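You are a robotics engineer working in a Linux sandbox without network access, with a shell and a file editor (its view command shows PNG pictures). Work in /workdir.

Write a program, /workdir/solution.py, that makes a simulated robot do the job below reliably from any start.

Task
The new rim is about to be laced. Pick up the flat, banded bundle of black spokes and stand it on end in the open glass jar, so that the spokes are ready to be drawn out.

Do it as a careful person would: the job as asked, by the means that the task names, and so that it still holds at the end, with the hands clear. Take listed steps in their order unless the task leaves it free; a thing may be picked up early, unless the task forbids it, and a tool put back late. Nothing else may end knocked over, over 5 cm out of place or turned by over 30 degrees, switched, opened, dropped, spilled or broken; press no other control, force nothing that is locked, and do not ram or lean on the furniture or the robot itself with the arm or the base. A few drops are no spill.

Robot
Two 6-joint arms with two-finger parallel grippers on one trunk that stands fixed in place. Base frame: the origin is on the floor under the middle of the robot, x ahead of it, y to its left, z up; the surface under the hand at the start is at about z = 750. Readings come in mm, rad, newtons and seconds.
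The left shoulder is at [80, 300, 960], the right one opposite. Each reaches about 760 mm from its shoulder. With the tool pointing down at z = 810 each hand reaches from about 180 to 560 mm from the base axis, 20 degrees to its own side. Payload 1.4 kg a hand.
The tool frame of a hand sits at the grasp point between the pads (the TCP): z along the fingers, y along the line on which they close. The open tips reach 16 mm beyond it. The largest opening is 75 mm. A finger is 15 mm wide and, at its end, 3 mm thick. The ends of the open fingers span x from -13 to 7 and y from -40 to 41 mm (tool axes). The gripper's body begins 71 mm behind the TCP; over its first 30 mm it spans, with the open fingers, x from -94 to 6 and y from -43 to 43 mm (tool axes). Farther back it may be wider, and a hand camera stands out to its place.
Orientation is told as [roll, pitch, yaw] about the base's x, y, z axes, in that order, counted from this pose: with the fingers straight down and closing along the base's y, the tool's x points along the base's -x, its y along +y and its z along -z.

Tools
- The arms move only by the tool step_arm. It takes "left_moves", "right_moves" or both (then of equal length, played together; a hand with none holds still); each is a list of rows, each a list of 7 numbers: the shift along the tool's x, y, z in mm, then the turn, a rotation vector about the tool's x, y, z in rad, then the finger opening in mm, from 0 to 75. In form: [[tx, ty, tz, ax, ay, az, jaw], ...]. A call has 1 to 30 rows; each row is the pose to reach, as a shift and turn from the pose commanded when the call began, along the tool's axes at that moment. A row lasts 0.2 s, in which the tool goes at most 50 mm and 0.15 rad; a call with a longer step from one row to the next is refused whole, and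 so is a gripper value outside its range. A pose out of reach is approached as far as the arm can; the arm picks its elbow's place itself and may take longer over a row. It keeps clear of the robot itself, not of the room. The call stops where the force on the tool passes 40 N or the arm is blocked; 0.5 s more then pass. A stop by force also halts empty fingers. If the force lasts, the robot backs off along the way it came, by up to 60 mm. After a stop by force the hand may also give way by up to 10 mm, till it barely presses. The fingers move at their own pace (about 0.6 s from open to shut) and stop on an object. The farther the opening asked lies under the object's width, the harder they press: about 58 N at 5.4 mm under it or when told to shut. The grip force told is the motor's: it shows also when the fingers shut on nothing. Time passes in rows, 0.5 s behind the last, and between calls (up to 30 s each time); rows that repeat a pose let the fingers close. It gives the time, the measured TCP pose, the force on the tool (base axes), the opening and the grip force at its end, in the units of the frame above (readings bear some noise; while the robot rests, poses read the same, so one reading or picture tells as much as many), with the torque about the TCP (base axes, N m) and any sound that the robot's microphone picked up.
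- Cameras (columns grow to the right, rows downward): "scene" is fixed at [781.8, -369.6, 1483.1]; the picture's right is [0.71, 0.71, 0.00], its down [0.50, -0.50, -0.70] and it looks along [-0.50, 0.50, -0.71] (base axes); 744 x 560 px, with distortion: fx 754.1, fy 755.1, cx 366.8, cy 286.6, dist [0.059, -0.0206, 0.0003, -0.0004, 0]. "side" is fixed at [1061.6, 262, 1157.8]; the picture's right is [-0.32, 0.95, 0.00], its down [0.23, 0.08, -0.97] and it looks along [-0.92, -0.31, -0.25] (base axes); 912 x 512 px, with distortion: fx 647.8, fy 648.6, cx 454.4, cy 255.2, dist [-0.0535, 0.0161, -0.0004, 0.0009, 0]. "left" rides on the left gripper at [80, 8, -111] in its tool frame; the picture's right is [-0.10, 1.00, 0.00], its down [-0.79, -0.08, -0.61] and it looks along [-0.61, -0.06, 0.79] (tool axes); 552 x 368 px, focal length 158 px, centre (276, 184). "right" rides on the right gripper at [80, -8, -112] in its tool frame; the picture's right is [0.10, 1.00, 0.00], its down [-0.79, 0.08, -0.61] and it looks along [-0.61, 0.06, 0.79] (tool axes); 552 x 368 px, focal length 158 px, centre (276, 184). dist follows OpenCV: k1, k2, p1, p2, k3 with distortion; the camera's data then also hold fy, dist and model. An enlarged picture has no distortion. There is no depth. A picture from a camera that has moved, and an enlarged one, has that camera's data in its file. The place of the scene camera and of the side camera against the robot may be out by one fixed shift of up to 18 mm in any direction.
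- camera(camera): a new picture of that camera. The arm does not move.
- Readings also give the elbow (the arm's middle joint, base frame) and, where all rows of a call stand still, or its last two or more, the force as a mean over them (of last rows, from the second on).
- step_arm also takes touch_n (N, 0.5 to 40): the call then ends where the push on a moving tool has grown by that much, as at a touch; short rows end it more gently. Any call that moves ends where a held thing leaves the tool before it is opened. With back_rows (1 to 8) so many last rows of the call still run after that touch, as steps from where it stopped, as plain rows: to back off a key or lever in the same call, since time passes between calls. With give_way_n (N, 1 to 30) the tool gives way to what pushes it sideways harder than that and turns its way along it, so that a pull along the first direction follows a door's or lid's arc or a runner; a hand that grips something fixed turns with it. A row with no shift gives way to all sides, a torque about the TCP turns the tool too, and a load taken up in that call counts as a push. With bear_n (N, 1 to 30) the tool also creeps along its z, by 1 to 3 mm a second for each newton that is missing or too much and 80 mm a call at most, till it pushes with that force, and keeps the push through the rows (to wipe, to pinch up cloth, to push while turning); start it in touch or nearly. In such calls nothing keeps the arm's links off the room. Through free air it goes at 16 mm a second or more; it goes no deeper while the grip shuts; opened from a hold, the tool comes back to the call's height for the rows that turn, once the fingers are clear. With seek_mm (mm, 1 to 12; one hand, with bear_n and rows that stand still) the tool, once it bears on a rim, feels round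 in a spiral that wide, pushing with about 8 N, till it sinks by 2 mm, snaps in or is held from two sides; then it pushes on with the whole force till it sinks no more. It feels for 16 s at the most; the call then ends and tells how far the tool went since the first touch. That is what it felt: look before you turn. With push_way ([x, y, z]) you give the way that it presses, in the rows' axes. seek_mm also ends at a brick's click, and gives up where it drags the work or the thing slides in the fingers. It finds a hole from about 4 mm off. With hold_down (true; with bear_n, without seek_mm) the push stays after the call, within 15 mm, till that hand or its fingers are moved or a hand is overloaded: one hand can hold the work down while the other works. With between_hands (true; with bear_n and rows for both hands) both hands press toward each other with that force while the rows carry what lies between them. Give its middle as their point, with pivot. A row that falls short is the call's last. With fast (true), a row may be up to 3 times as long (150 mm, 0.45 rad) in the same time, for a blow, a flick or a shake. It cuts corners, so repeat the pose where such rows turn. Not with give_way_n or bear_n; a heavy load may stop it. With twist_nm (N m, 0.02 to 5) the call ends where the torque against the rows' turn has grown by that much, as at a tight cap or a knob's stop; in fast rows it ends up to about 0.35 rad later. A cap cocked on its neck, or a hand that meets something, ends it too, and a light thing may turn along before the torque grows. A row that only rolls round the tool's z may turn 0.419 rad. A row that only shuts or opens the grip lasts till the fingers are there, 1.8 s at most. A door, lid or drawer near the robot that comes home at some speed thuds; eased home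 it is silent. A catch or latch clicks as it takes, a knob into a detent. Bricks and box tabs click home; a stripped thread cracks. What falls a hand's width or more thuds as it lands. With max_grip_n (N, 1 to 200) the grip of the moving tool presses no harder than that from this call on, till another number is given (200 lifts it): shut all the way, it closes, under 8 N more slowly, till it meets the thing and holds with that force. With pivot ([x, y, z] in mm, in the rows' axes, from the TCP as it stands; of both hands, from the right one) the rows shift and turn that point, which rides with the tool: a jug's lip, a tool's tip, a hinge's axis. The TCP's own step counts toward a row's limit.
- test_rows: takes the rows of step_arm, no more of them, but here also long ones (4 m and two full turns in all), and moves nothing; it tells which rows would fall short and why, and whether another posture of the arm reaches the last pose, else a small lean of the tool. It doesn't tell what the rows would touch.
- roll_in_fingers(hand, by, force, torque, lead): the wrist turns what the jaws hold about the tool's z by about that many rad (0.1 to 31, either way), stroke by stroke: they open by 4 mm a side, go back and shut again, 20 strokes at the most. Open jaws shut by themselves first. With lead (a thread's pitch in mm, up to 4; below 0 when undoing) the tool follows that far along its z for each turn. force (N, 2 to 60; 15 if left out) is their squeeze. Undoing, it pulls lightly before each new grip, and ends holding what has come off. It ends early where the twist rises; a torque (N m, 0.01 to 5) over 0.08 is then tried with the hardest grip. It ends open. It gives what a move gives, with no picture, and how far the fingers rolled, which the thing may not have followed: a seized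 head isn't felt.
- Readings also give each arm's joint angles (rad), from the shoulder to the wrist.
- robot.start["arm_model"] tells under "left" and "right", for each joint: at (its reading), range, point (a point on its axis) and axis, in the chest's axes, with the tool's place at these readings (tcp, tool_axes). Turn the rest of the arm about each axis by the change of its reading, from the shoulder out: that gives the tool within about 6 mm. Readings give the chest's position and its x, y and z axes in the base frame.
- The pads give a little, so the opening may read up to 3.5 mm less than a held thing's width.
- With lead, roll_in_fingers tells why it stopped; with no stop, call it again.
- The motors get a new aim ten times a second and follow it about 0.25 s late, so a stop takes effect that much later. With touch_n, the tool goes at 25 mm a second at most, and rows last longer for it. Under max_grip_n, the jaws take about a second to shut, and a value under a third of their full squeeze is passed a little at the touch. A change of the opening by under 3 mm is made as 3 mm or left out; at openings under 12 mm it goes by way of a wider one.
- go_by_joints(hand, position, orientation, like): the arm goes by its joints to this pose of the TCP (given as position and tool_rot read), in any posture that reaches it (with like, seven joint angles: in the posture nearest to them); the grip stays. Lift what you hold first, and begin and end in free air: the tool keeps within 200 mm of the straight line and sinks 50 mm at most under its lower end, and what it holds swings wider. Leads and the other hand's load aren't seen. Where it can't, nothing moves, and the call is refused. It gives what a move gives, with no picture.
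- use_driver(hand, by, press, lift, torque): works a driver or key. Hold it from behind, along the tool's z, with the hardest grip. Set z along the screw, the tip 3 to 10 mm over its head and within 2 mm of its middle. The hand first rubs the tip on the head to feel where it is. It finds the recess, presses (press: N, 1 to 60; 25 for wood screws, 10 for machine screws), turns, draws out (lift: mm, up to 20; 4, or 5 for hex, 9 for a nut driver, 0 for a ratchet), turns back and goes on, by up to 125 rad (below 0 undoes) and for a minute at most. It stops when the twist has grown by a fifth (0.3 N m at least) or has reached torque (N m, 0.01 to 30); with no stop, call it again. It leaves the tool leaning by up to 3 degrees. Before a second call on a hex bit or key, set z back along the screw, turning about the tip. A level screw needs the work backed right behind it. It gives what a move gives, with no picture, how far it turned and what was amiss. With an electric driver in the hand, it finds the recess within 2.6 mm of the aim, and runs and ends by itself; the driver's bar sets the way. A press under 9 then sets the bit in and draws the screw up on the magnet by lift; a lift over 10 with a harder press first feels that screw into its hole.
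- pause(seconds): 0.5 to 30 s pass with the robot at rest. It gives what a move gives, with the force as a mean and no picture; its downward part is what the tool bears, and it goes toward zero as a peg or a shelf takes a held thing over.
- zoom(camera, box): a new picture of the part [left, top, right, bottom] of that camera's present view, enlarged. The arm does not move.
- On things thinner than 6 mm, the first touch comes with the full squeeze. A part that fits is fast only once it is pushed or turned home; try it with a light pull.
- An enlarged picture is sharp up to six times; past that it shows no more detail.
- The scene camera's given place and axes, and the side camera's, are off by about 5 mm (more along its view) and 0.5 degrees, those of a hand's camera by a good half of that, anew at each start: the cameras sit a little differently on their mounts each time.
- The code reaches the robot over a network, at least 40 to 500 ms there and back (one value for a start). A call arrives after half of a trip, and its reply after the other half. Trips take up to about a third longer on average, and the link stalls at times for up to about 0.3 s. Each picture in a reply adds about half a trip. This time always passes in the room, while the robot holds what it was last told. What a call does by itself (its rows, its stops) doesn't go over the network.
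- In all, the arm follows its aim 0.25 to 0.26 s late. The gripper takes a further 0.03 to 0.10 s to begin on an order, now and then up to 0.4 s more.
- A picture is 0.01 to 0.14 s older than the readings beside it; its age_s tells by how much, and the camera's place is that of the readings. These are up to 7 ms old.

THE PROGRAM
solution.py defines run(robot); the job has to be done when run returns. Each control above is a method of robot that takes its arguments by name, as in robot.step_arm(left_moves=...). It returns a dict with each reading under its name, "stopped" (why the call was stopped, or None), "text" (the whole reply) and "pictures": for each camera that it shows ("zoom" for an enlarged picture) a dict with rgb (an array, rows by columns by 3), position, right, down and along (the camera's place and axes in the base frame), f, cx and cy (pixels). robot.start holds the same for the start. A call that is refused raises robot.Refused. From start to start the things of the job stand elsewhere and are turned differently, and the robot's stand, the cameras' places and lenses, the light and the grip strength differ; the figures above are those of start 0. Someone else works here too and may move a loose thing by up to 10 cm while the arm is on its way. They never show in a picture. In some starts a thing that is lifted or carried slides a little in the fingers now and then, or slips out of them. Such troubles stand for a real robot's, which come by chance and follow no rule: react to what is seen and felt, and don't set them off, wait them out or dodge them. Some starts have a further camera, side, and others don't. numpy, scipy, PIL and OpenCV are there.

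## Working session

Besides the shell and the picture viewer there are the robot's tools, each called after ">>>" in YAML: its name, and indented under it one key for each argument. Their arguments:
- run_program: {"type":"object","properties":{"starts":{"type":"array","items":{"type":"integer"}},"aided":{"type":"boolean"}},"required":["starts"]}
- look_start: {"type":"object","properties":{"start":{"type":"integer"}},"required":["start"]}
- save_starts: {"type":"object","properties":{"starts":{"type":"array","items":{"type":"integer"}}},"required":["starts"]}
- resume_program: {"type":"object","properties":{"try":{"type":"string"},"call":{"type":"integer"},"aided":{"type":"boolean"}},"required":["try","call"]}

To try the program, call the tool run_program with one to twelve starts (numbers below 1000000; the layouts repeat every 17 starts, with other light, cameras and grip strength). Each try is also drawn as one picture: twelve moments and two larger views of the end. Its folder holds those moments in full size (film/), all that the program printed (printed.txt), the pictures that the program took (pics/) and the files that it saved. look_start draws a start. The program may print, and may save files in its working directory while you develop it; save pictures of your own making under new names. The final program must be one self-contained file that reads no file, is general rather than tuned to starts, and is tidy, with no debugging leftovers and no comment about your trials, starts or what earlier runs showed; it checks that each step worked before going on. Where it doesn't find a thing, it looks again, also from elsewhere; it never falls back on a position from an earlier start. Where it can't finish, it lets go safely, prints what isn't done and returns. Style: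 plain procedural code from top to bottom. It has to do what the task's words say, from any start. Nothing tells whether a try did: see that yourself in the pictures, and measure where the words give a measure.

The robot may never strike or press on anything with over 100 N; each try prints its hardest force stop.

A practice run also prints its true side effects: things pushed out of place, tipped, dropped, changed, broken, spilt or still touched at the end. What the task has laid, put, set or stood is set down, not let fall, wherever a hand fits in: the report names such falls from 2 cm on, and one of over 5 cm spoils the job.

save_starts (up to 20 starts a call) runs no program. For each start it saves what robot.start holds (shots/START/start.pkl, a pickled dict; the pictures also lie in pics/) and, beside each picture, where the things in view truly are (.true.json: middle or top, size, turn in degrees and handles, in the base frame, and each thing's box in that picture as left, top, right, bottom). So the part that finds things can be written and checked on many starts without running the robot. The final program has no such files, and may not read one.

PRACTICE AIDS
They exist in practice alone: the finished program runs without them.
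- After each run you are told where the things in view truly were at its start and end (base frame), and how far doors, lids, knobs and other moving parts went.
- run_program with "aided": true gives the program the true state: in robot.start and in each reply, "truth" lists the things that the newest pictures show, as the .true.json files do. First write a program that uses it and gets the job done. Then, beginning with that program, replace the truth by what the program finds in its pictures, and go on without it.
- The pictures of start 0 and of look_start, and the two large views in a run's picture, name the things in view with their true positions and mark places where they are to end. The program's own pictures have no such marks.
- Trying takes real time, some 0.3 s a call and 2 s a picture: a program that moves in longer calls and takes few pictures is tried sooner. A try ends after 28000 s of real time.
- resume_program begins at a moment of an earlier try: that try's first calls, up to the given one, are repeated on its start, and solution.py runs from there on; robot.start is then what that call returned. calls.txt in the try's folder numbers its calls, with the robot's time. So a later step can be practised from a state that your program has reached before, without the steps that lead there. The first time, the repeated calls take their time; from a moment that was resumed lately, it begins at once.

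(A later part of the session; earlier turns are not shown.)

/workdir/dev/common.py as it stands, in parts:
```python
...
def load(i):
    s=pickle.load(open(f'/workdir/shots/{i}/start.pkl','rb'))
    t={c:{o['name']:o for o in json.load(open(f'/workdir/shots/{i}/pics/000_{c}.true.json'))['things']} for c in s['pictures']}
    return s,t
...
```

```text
truly, parts that move: spoke 5 anticlockwise of the valve hole turns from 0 (shut) to 25 (open) degrees: 0 at the start, 0 to 0 on the way, 0 at the end; spoke 3 anticlockwise of the valve hole turns from 0 (shut) to 25 (open) degrees: -0 at the start, -0 to -0 on the way, -0 at the end; spoke 4 anticlockwise of the valve hole turns from 0 (shut) to 25 (open) degrees: -0 at the start, -0 to -0 on the way, -0 at the end; kitchen scale tare button slides from 0 (shut) to 2 (open) mm: -0 at the start, -0 to -0 on the way, -0 at the end; spoke 2 anticlockwise of the valve hole turns from 0 (shut) to 25 (open) degrees: -0 at the start, -0 to -0 on the way, -0 at the end; spoke 6 anticlockwise of the valve hole turns from 0 (shut) to 25 (open) degrees: -0 at the start, -0 to -0 on the way, -0 at the end; spoke 1 anticlockwise of the valve hole turns from 0 (shut) to 25 (open) degrees: -0 at the start, -0 to -0 on the way, -0 at the end; spoke 27 anticlockwise of the valve hole turns from 0 (shut) to 25 (open) degrees: -0 at the start, -0 to -0 on the way, -0 at the end
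The bundle stands in the jar.

start 111: the program ran to its end; ended at 95 s after 56 calls; force stops 0; side effects: none; picture: runs/021_start111/film.png
truly, at the start (base frame, mm): bundle of spokes middle [445.0, -123.0, 752.0], turned 120.0 degrees; glass jar middle [529.0, 44.0, 801.0], turned -105.0 degrees; spanner middle [685.0, -350.0, 754.0], turned -78.0 degrees; spoke 3 anticlockwise of the valve hole middle [771.0, 308.0, 842.0], turned to -0.0 degrees (shut 0.0, open 25.0); spoke 1 anticlockwise of the valve hole middle [783.0, 369.0, 825.0], turned to -0.0 degrees (shut 0.0, open 25.0); spoke 27 anticlockwise of the valve hole middle [793.0, 382.0, 822.0], turned to -0.0 degrees (shut 0.0, open 25.0); axle nut middle [790.0, -285.0, 754.0], turned -90.0 degrees; spoke 9 anticlockwise of the valve hole middle [828.0, 235.0, 836.0], turned to 0.0 degrees (shut 0.0, open 25.0)
truly, at the end (base frame, mm): bundle of spokes middle [552.0, 62.0, 828.0], turned 39.0 degrees; glass jar middle [529.0, 44.0, 801.0], turned -105.0 degrees; spanner middle [685.0, -350.0, 754.0], turned -78.0 degrees; kitchen scale tare button middle [694.0, -625.0, 769.0], slid to -0.0 (shut 0.0, open 2.0)
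truly, parts that move: spoke 3 anticlockwise of the valve hole turns from 0 (shut) to 25 (open) degrees: -0 at the start, -0 to -0 on the way, -0 at the end; spoke 1 anticlockwise of the valve hole turns from 0 (shut) to 25 (open) degrees: -0 at the start, -0 to -0 on the way, -0 at the end; spoke 27 anticlockwise of the valve hole turns from 0 (shut) to 25 (open) degrees: -0 at the start, -0 to -0 on the way, -0 at the end; spoke 9 anticlockwise of the valve hole turns from 0 (shut) to 25 (open) degrees: 0 at the start, 0 to 0 on the way, 0 at the end; kitchen scale tare button slides from 0 (shut) to 2 (open) mm: -0 at the start, -0 to -0 on the way, -0 at the end; spoke 11 anticlockwise of the valve hole turns from 0 (shut) to 25 (open) degrees: 0 at the start, 0 to 0 on the way, 0 at the end; spoke 13 anticlockwise of the valve hole turns from 0 (shut) to 25 (open) degrees: 0 at the start, 0 to 0 on the way, 0 at the end; sprockets on the hub turns from 0 (shut) to 360 (open) degrees: -0 at the start, -0 to -0 on the way, -0 at the end
The bundle stands in the jar.

start 112: the program ran to its end; ended at 163 s after 90 calls; force stops 0; side effects: none; picture: runs/021_start112/film.png
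truly, at the start (base frame, mm): bundle of spokes middle [547.0, -9.0, 752.0], turned -5.0 degrees; glass jar middle [530.0, 130.0, 801.0], turned -7.0 degrees; spoke nipple middle [713.0, 340.0, 876.0], turned 37.0 degrees; spanner middle [685.0, -300.0, 754.0], turned -78.0 degrees; spoke nipple middle [708.0, 374.0, 870.0], turned 27.0 degrees; spoke nipple middle [725.0, 306.0, 878.0], turned 32.0 degrees; spoke nipple middle [711.0, 409.0, 863.0], turned 42.0 degrees; spoke nipple middle [744.0, 276.0, 878.0], turned 31.0 degrees; spoke nipple middle [722.0, 442.0, 853.0], turned 23.0 degrees; spoke nipple middle [768.0, 250.0, 875.0], turned 34.0 degrees; spoke 3 anticlockwise of the valve hole middle [771.0, 358.0, 842.0], turned to -0.0 degrees (shut 0.0, open 25.0); spoke 5 anticlockwise of the valve hole middle [774.0, 342.0, 842.0], turned to 0.0 degrees (shut 0.0, open 25.0); spoke 4 anticlockwise of the valve hole middle [778.0, 368.0, 867.0], turned to -0.0 degrees (shut 0.0, open 25.0); spoke 2 anticlockwise of the valve hole middle [777.0, 383.0, 862.0], turned to -0.0 degrees (shut 0.0, open 25.0); spoke 1 anticlockwise of the valve hole middle [783.0, 419.0, 825.0], turned to -0.0 degrees (shut 0.0, open 25.0); spoke nipple middle [798.0, 231.0, 870.0], turned 22.0 degrees
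truly, at the end (base frame, mm): bundle of spokes middle [551.0, 147.0, 827.0], turned 40.0 degrees; glass jar middle [530.0, 130.0, 801.0], turned -7.0 degrees; spoke nipple middle [708.0, 374.0, 870.0], turned 27.0 degrees; spoke nipple middle [711.0, 409.0, 863.0], turned 42.0 degrees; spoke nipple middle [713.0, 340.0, 876.0], turned 37.0 degrees; spoke nipple middle [722.0, 442.0, 853.0], turned 23.0 degrees; spanner middle [685.0, -300.0, 754.0], turned -78.0 degrees; spoke nipple middle [725.0, 306.0, 878.0], turned 32.0 degrees; spoke nipple middle [744.0, 276.0, 878.0], turned 31.0 degrees; spoke 2 anticlockwise of the valve hole middle [777.0, 383.0, 862.0], turned to -0.0 degrees (shut 0.0, open 25.0); spoke 3 anticlockwise of the valve hole middle [771.0, 358.0, 842.0], turned to -0.0 degrees (shut 0.0, open 25.0); spoke 4 anticlockwise of the valve hole middle [778.0, 368.0, 867.0], turned to -0.0 degrees (shut 0.0, open 25.0)
truly, parts that move: spoke 3 anticlockwise of the valve hole turns from 0 (shut) to 25 (open) degrees: -0 at the start, -0 to -0 on the way, -0 at the end; spoke 5 anticlockwise of the valve hole turns from 0 (shut) to 25 (open) degrees: 0 at the start, 0 to 0 on the way, 0 at the end; spoke 4 anticlockwise of the valve hole turns from 0 (shut) to 25 (open) degrees: -0 at the start, -0 to -0 on the way, -0 at the end; spoke 2 anticlockwise of the valve hole turns from 0 (shut) to 25 (open) degrees: -0 at the start, -0 to -0 on the way, -0 at the end; spoke 1 anticlockwise of the valve hole turns from 0 (shut) to 25 (open) degrees: -0 at the start, -0 to -0 on the way, -0 at the end; spoke 7 anticlockwise of the valve hole turns from 0 (shut) to 25 (open) degrees: 0 at the start, 0 to 0 on the way, 0 at the end; spoke 6 anticlockwise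 of the valve hole turns from 0 (shut) to 25 (open) degrees: -0 at the start, -0 to -0 on the way, -0 at the end; spoke 8 anticlockwise of the valve hole turns from 0 (shut) to 25 (open) degrees: 0 at the start, 0 to 0 on the way, 0 at the end
The bundle stands in the jar.

start 113: the program ran to its end; ended at 117 s after 60 calls; force stops 0; side effects: none; picture: runs/021_start113/film.png
truly, at the start (base frame, mm): bundle of spokes middle [459.0, -83.0, 752.0], turned -163.0 degrees; glass jar middle [607.0, -6.0, 801.0], turned 11.0 degrees; spoke nipple middle [708.0, 324.0, 870.0], turned 27.0 degrees; spoke nipple middle [713.0, 290.0, 876.0], turned 37.0 degrees; spoke nipple middle [711.0, 359.0, 863.0], turned 42.0 degrees; spanner middle [685.0, -350.0, 754.0], turned -78.0 degrees; spoke nipple middle [725.0, 256.0, 878.0], turned 32.0 degrees; spoke nipple middle [744.0, 226.0, 878.0], turned 31.0 degrees; spoke 3 anticlockwise of the valve hole middle [771.0, 308.0, 842.0], turned to -0.0 degrees (shut 0.0, open 25.0); spoke 5 anticlockwise of the valve hole middle [774.0, 292.0, 842.0], turned to 0.0 degrees (shut 0.0, open 25.0); spoke 4 anticlockwise of the valve hole middle [778.0, 318.0, 867.0], turned to -0.0 degrees (shut 0.0, open 25.0); spoke 2 anticlockwise of the valve hole middle [777.0, 333.0, 862.0], turned to -0.0 degrees (shut 0.0, open 25.0); spoke nipple middle [768.0, 200.0, 875.0], turned 34.0 degrees; spoke 1 anticlockwise of the valve hole middle [783.0, 369.0, 825.0], turned to -0.0 degrees (shut 0.0, open 25.0); spoke 27 anticlockwise of the valve hole middle [793.0, 382.0, 822.0], turned to -0.0 degrees (shut 0.0, open 25.0); spoke 6 anticlockwise of the valve hole middle [806.0, 259.0, 867.0], turned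 to -0.0 degrees (shut 0.0, open 25.0)
truly, at the end (base frame, mm): bundle of spokes middle [630.0, -21.0, 828.0], turned -33.0 degrees; glass jar middle [607.0, -6.0, 801.0], turned 11.0 degrees; spoke nipple middle [711.0, 359.0, 863.0], turned 42.0 degrees; spoke nipple middle [708.0, 324.0, 870.0], turned 27.0 degrees; spanner middle [685.0, -350.0, 754.0], turned -78.0 degrees; spoke nipple middle [713.0, 290.0, 876.0], turned 37.0 degrees; spoke nipple middle [725.0, 256.0, 878.0], turned 32.0 degrees; kitchen scale tare button middle [694.0, -625.0, 769.0], slid to -0.0 (shut 0.0, open 2.0)
truly, parts that move: spoke 3 anticlockwise of the valve hole turns from 0 (shut) to 25 (open) degrees: -0 at the start, -0 to -0 on the way, -0 at the end; spoke 5 anticlockwise of the valve hole turns from 0 (shut) to 25 (open) degrees: 0 at the start, 0 to 0 on the way, 0 at the end; spoke 4 anticlockwise of the valve hole turns from 0 (shut) to 25 (open) degrees: -0 at the start, -0 to -0 on the way, -0 at the end; spoke 2 anticlockwise of the valve hole turns from 0 (shut) to 25 (open) degrees: -0 at the start, -0 to -0 on the way, -0 at the end; spoke 1 anticlockwise of the valve hole turns from 0 (shut) to 25 (open) degrees: -0 at the start, -0 to -0 on the way, -0 at the end; spoke 27 anticlockwise of the valve hole turns from 0 (shut) to 25 (open) degrees: -0 at the start, -0 to -0 on the way, -0 at the end; spoke 6 anticlockwise of the valve hole turns from 0 (shut) to 25 (open) degrees: -0 at the start, -0 to -0 on the way, -0 at the end; kitchen scale tare button slides from 0 (shut) to 2 (open) mm: -0 at the start, -0 to -0 on the way, -0 at the end
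The bundle stands in the jar.
```

View /workdir/runs/021_start105/film.png

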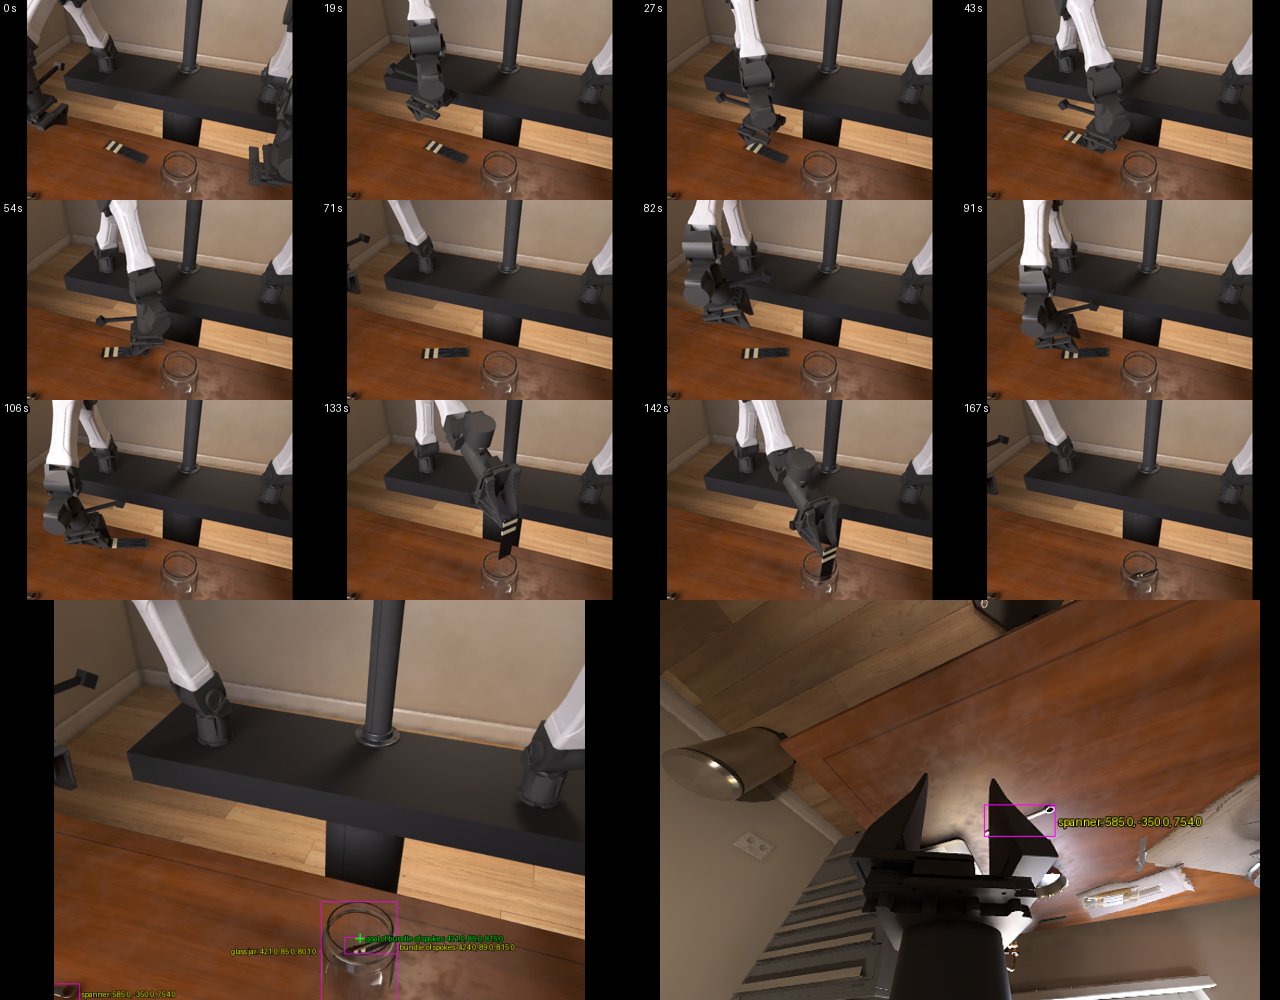

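View /workdir/runs/021_start102/film.png

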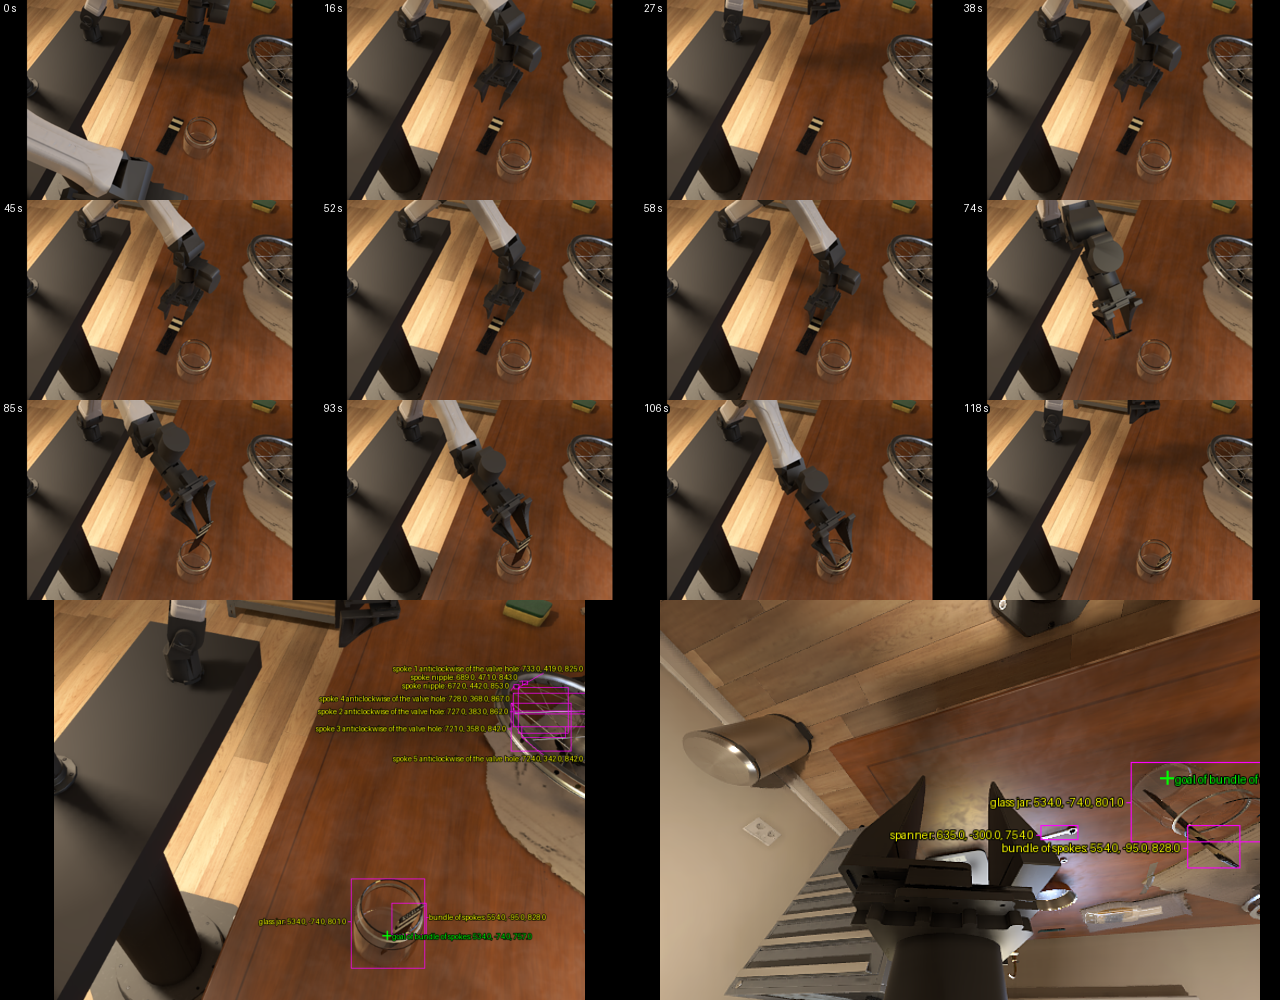

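View /workdir/runs/021_start109/film.png

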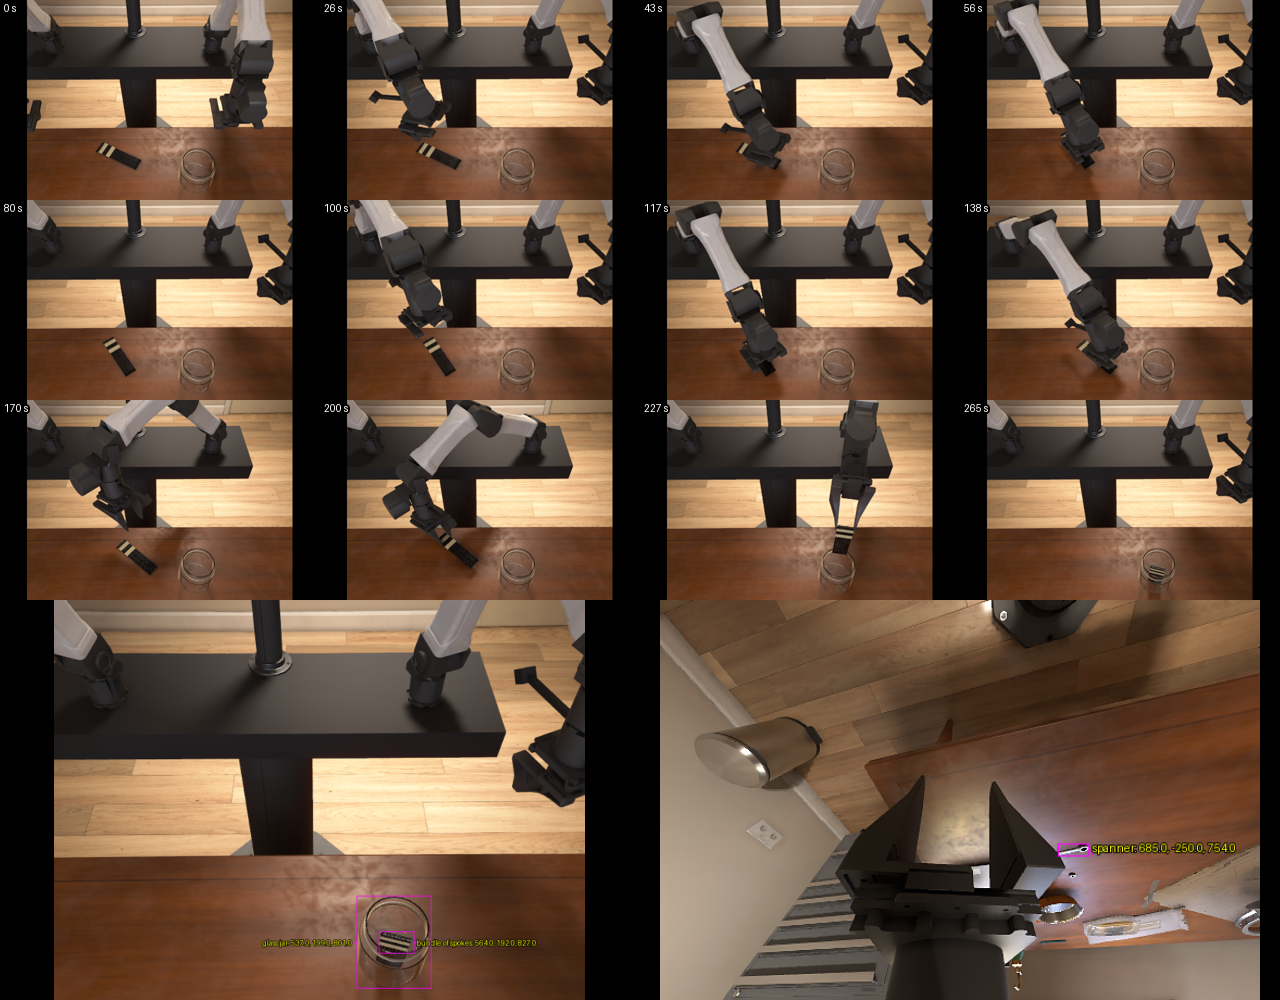

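```bash
cd /workdir/runs; cut -c1-110 021_start105/calls.txt | tail -32; ls 021_start105 021_start105/pics | tail -30; echo; cut -c1-90 021_start109/calls.txt | head -5
```

```text
58 106.8 s zoom
59 110.9 s step_arm
60 120.2 s step_arm
61 121.1 s step_arm
62 121.2 s camera
63 122.0 s zoom
64 123.6 s camera
65 123.8 s zoom
66 125.5 s zoom
67 133.1 s step_arm
68 133.2 s camera
69 133.6 s zoom
70 134.9 s step_arm
71 135.0 s camera
72 135.8 s zoom
73 139.3 s step_arm
74 141.0 s step_arm
75 142.4 s step_arm
76 142.6 s camera
77 142.8 s zoom
78 143.2 s zoom
79 146.5 s step_arm
80 148.1 s step_arm
81 149.6 s step_arm
82 150.9 s step_arm
83 152.1 s step_arm
84 154.2 s step_arm
85 156.8 s step_arm
86 156.9 s camera
87 157.1 s zoom
88 159.3 s step_arm
89 166.6 s step_arm
070_zoom.json
070_zoom.png
075_scene.json
075_scene.png
076_zoom.json
076_zoom.png
077_right.json
077_right.png
078_zoom.json
078_zoom.png
079_zoom.json
079_zoom.png
082_right.json
082_right.png
083_zoom.json
083_zoom.png
085_scene.json
085_scene.png
086_zoom.json
086_zoom.png
091_right.json
091_right.png
092_zoom.json
092_zoom.png
093_zoom.json
093_zoom.png
102_right.json
102_right.png
103_zoom.json
103_zoom.png

1 2.3 s step_arm
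2 4.7 s step_arm
3 5.1 s camera
4 8.8 s zoom
5 18.8 s step_arm
```

```bash
cd /workdir; python3 - <<'E'
import cv2,numpy as np,glob,json
fs=['091_right','093_zoom','102_right','103_zoom']
ims=[cv2.resize(cv2.imread(f'runs/021_start105/pics/{f}.png'),(690,460)) for f in fs]
cv2.imwrite('dev/v105.png',np.vstack([np.hstack(ims[:2]),np.hstack(ims[2:])]))
import collections
for s in range(17):
    g=set()
    for f in glob.glob(f'shots/{s}/pics/*.true.json'):
        d=json.load(open(f))
        items=d if isinstance(d,list) else d.get('things',d)
        for t in items:
            if 'goal' in json.dumps(t): g.add(json.dumps({k:v for k,v in t.items() if k!='box'})[:140])
    print(s,g)
E
cat dev/t_log.py | head -70; cat dev/sum2.sh
```

```text
0 set()
1 set()
2 set()
3 set()
4 set()
5 set()
6 set()
7 set()
8 set()
9 set()
10 set()
11 set()
12 set()
13 set()
14 set()
15 set()
16 set()


# ======== development logging
import pickle as _pk
np.set_printoptions(precision=0, suppress=True, linewidth=200)
_LOG=[]; _ST={'truth':None,'rig':None}; _OUT=[]
def _say(*a):
    _OUT.append(' '.join(str(x) for x in a))
def _tr(name):
    for o in _ST['truth'] or []:
        if o['name']==name: return o
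class _Proxy:
    def __init__(s,r): s.r=r; s.start=r.start; s.Refused=r.Refused
    def __getattr__(s,n):
        f=getattr(s.r,n)
        def g(**k):
            x=f(**k)
            if n in('camera','zoom'):
                _ST['truth']=[o for o in x.get('truth',[]) if o['name'] in('bundle of spokes','glass jar')]; _ST['cam']=k['camera']
                _LOG.append({'k':n,'cam':k['camera'],'pic':list(x['pictures'].values())[0],'truth':_ST['truth'],'tool':{h:read_pose(_ST['rig'],h) for h in HANDS}})
            if x.get('stopped') or 'out of reach' in x['text']: _say('   STOP',x.get('stopped'),x['text'][:200].replace('\n',' '))
            if 'heard' in x['text'] or 'sound' in x['text']: _say('   SOUND',[l for l in x['text'].split('\n') if 'heard' in l or 'sound' in l])
            return x
        return g
def _wrap(name,fmt):
    f=globals()[name]
    def g(*a,**k):
        r=f(*a,**k)
        if name.startswith(('fit_','find_','standing_')): _LOG.append({'k':name,'args':a,'res':r,'cam':_ST.get('cam'),'truth':_ST['truth'],'tool':{h:read_pose(_ST['rig'],h) for h in HANDS}})
        t=fmt(a,r)
        if t: _say(name,t)
        return r
    globals()[name]=g
def _fb(a,r):
    o=_tr('bundle of spokes'); d=compose(inverse(a[1]),r[1])
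    t=f"{_ST['cam']} q{r[0]:.2f} at{r[1][0]} d{d[0]} {np.degrees(turn_vector(d[1]))}"
    if o: t+=f" err{r[1][0]-o['centre']} tilt {o.get('tilt')}"
    return t
def _fj(a,r):
    o=_tr('glass jar'); t=f"{_ST['cam']} q{r[0]:.2f} at{r[1][0]} d{r[1][0]-a[1][0]} tilt{np.degrees(turn_vector(r[1][1]))[:2]}"
    if o: t+=f" err{r[1][0]-np.r_[o['centre'][:2],TABLE]}"
    return t
def _rel():
    b,j=_tr('bundle of spokes'),_tr('glass jar')
    if not(b and j): return ''
    t,y=np.radians([b['tilt'],b['yaw']]); foot=np.array(b['centre'])-74*(np.cos(t)*heading(y)+np.sin(t)*UP)-np.r_[j['centre'][:2],754]
    A=lying(0,_ST['pj'][4] if 'pj' in _ST else y)[1]; f=A.T@foot; l=np.degrees(A.T@(np.cos(t)*heading(y)))
    return ' TRUE foot %.1f %.1f %.1f lean %.1f %.1f rim %.1f'%(*f,*l[:2],f[0]+(99-f[2])*np.radians(l[0]))+f" jartilt {j['tilt']}"
def _st(a,r):
    rig,h=a[:2]; R=rig['reading']; P,A=read_pose(rig,h)
    return f"{r} t{R['clock']:.0f} at{P} lag{P-rig['aim'][h][0]} F{np.array(R[h+'_contact_force'])} gap {R[h+'_finger_gap']}"
def _pl(a,r): return f"{r[0]:.2f} {r[1]} {np.array(r[2])*[1,57.3,57.3]} {r[3]} at{a[0][0]} yaw {np.degrees(bearing(a[0][1][:,0])):.0f}"
_wrap('fit_bundle',_fb); _wrap('fit_jar',_fj); _wrap('find_bundle',lambda a,r:f"{r[0]:.2f} {r[1][0]}")
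_wrap('touch_down',_st); _wrap('choose_plan',_pl); _wrap('travel_to',lambda a,r:'' if r else 'FAILED')
_wrap('choose_place',lambda a,r:'' if len(a)>5 else f"{r[0]:.2f} {r[1][0]} {np.degrees(bearing(r[1][1][:,0])):.0f}")
_wrap('standing_match',lambda a,r:f"{_ST['cam']} {r:.2f}"+_rel())
_wrap('jar_moved',lambda a,r:'MOVED' if r else '')
_pj=pose_for_jar
def pose_for_jar(rig,hand,held,jar,yaw,height):
    _ST['pj']=(rig,hand,held,jar,yaw)
    if height==30: _say('inside',_bel(),_rel())
    elif height<61: _say('  to',height,_bel())
    return _pj(rig,hand,held,jar,yaw,height)
def _bel():
    rig,hand,held,jar,yaw=_ST['pj']; p,a=compose(inverse(jar),compose(read_pose(rig,hand),held)); A=lying(0,yaw)[1]
    f=A.T@(p-74*a[:,0]-4*UP); l=np.degrees(A.T@a[:,0])
    return 'BELIEF foot %.1f %.1f %.1f lean %.1f %.1f rim %.1f'%(*f,*l[:2],f[0]+(99-f[2])*np.radians(l[0]))
_sj=set_jaw
def set_jaw(rig,hand,opening):
    if opening>0 and holds(rig,hand) and read_pose(rig,hand)[0][2]>850 and 'truth' in rig['robot'].start: shoot(rig,hand); _say('release',_bel(),_rel())
cd /workdir/runs
for d in $@; do for f in ${d}*/log.txt; do echo "== $f"; grep -E 'MODE|FAULT|choose_plan|choose_place|drag |dropping|shut move|survey|have_a_go|release|standing_match|MOVED|FAILED|STOP|SOUND|touch_down False|^fit_bundle.* q0.[0-5]' $f | cut -c1-150; done; done
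```

View /workdir/dev/v105.png

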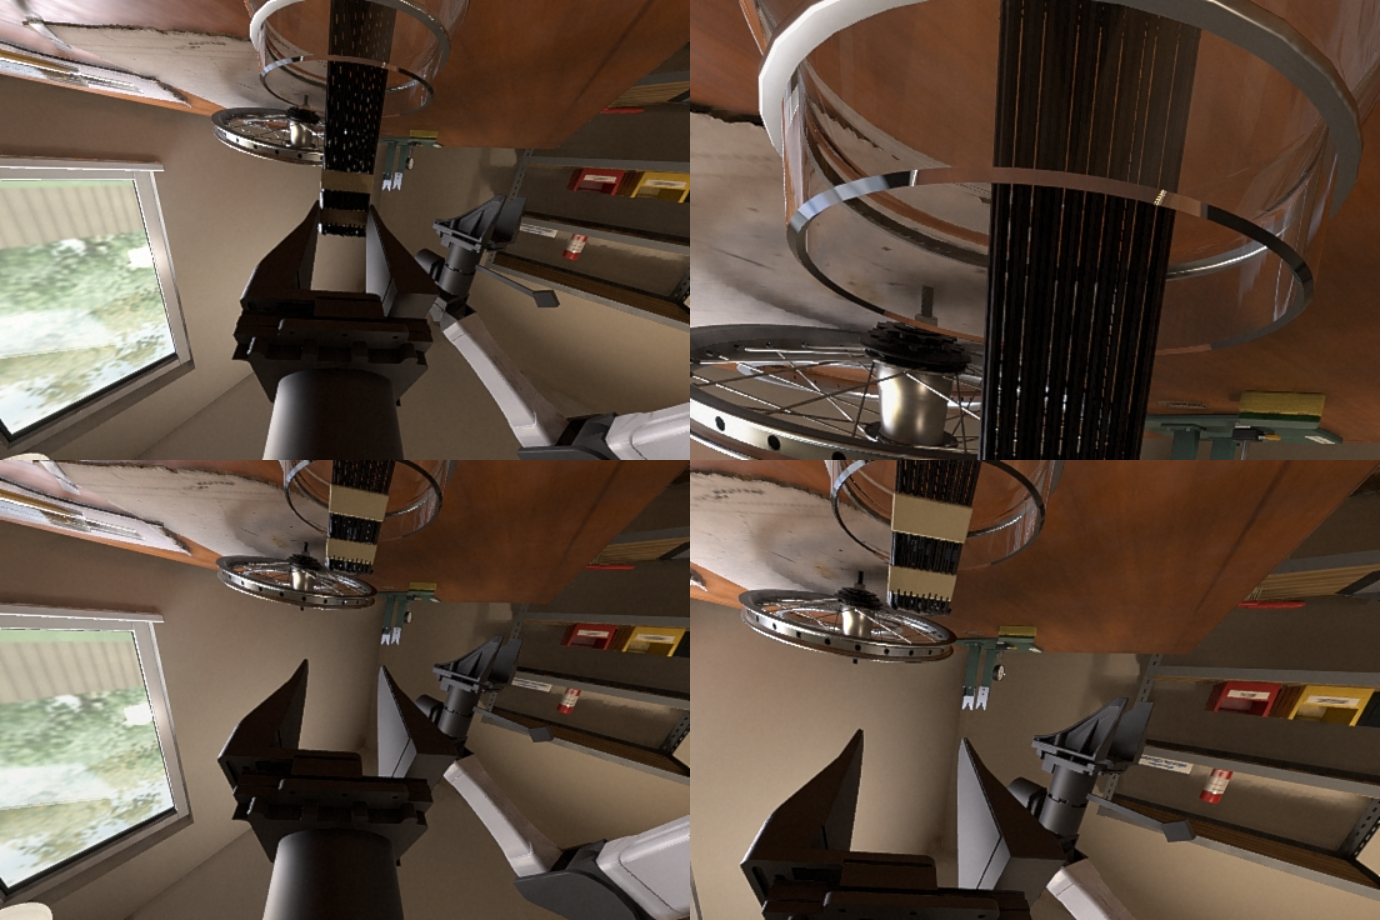

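```bash
cd /workdir; python3 - <<'E'
import cv2,numpy as np
ims=[]
for s in range(102,114):
    im=cv2.imread(f'runs/021_start{s}/film.png')[600:1000,50:590].copy()
    cv2.putText(im,str(s),(5,25),0,0.8,(255,255,255),2); ims.append(im)
cv2.imwrite('dev/ends021.png',np.vstack([np.hstack(ims[i:i+3]) for i in range(0,12,3)]))
E
ls runs/021_start105/film | head -20
```

```text
00_0s.png
01_19s.png
02_27s.png
03_43s.png
04_54s.png
05_71s.png
06_82s.png
07_91s.png
08_106s.png
09_133s.png
10_142s.png
11_167s.png
```

View /workdir/dev/ends021.png

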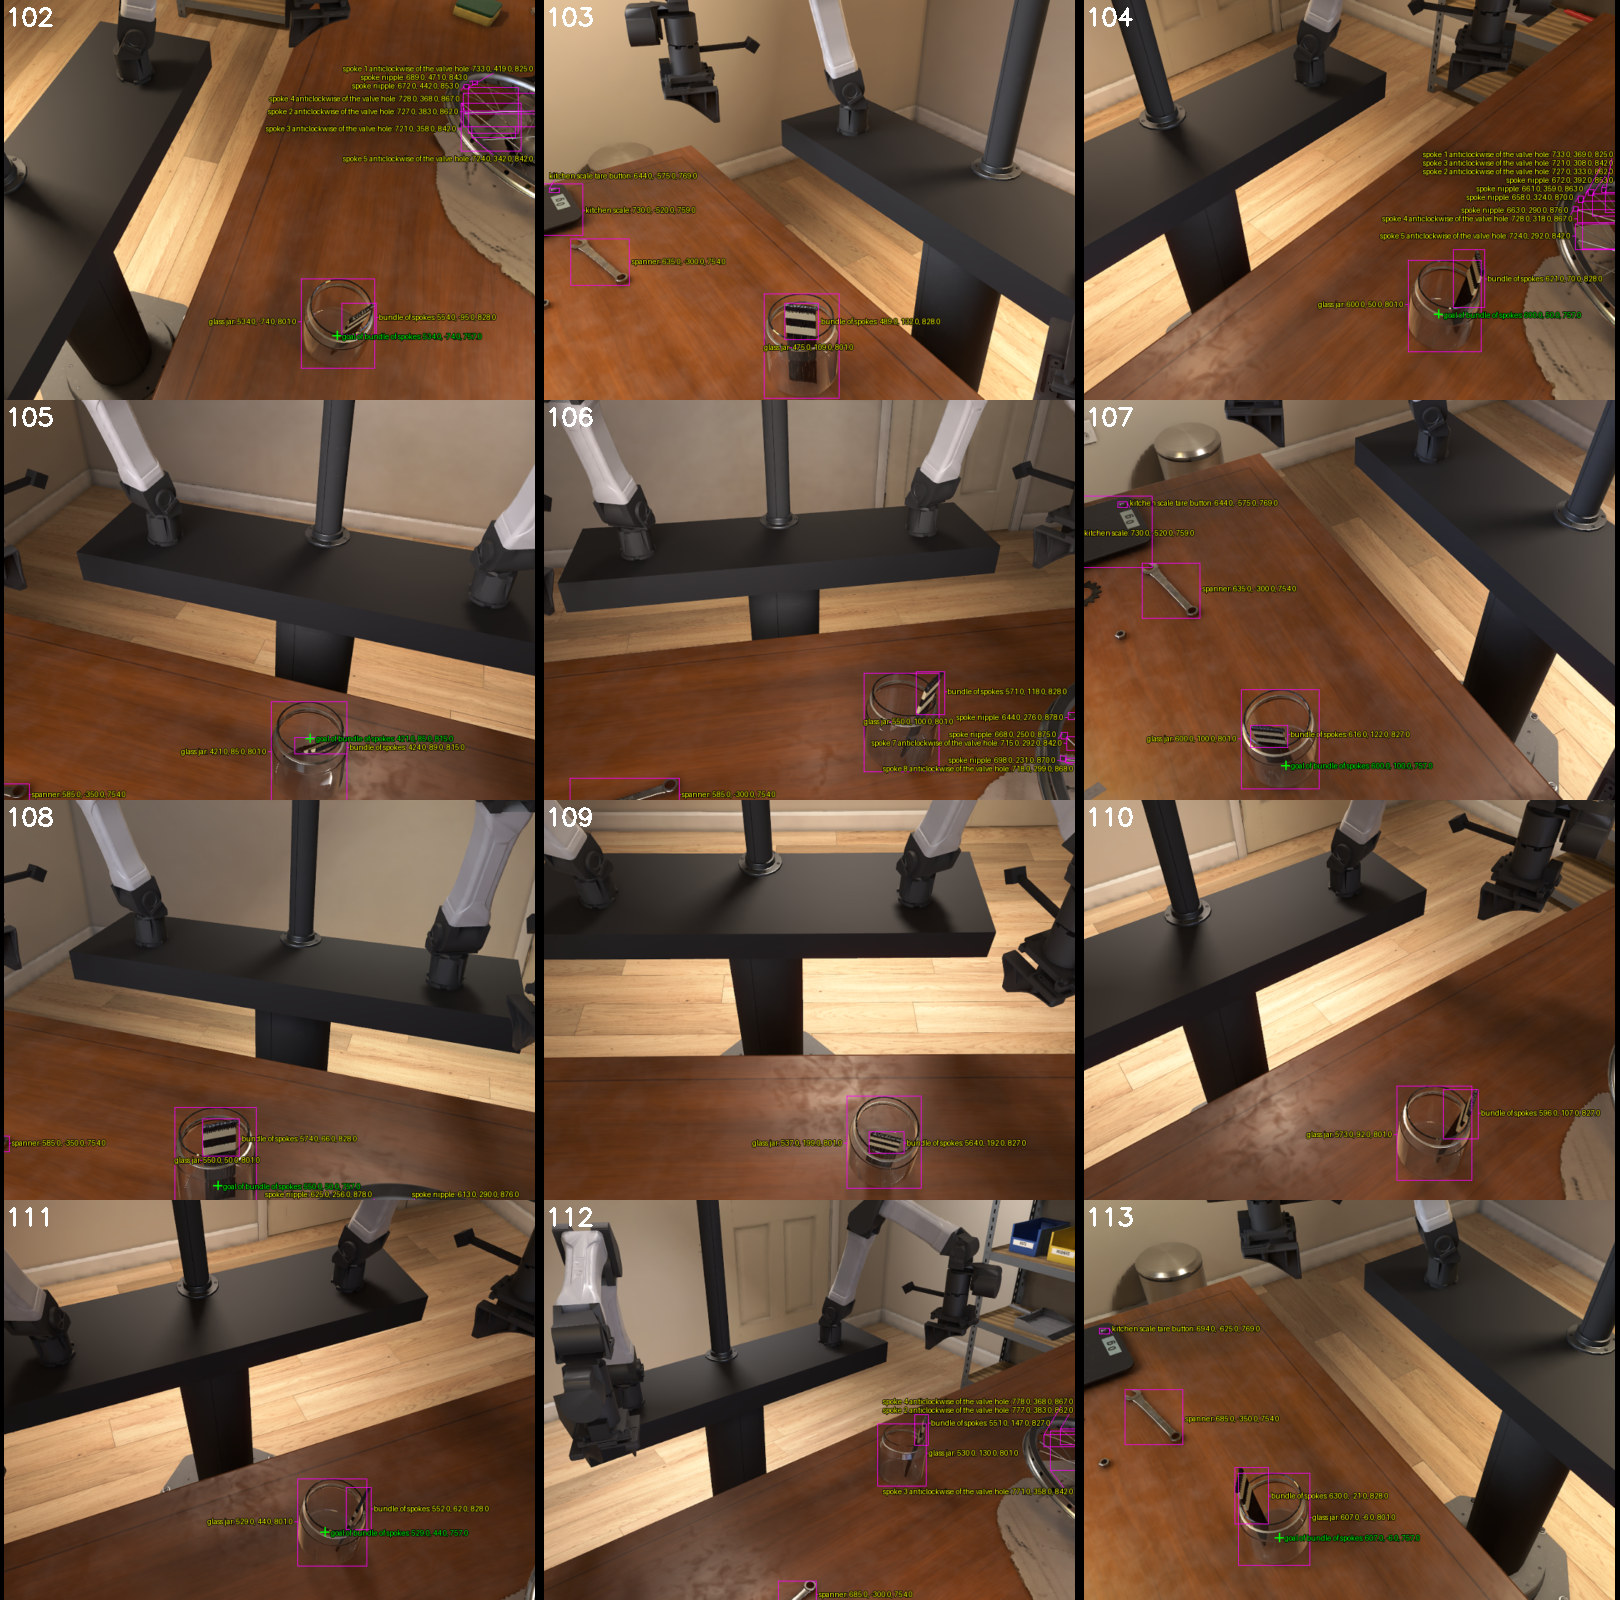

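```bash
cd /workdir; ls runs | tr '\n' ' '; python3 - <<'E'
import cv2,numpy as np,glob
ims=[]
for d in sorted(glob.glob('runs/*_start*')):
    s=int(d.split('start')[1])
    if (s%17==3 or s in (39,42)) and d[5:8]>='010':
        im=cv2.imread(d+'/film.png')[750:1000,50:590].copy()
        im=cv2.resize(im,None,fx=1.5,fy=1.5,interpolation=cv2.INTER_CUBIC)
        cv2.putText(im,d[5:],(5,25),0,0.8,(255,255,255),2); ims.append(im)
ims=ims[-8:]
while len(ims)%2: ims.append(0*ims[0])
cv2.imwrite('dev/ends_cmp.png',np.vstack([np.hstack(ims[i:i+2]) for i in range(0,len(ims),2)]))
E
```

```text
002_start4 003_start2 006_start11 006_start16 006_start2 006_start5 007_start2 007_start5 008_start13 008_start5 009_start5 010_start5 011_start5 012_start0 012_start10 012_start12 012_start15 012_start3 012_start7 013_start10 013_start15 013_start17 013_start18 014_start10 015_start19 015_start20 015_start21 015_start23 015_start24 015_start25 016_start26 016_start28 016_start29 016_start31 016_start33 017_start51 017_start52 017_start53 017_start54 017_start55 017_start56 018_start27 018_start32 018_start34 018_start46 019_start35 019_start36 019_start38 019_start39 019_start42 019_start43 019_start47 019_start68 020_start44 020_start48 020_start50 020_start70 020_start73 020_start77 021_start102 021_start103 021_start104 021_start105 021_start106 021_start107 021_start108 021_start109 021_start110 021_start111 021_start112 021_start113 
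```

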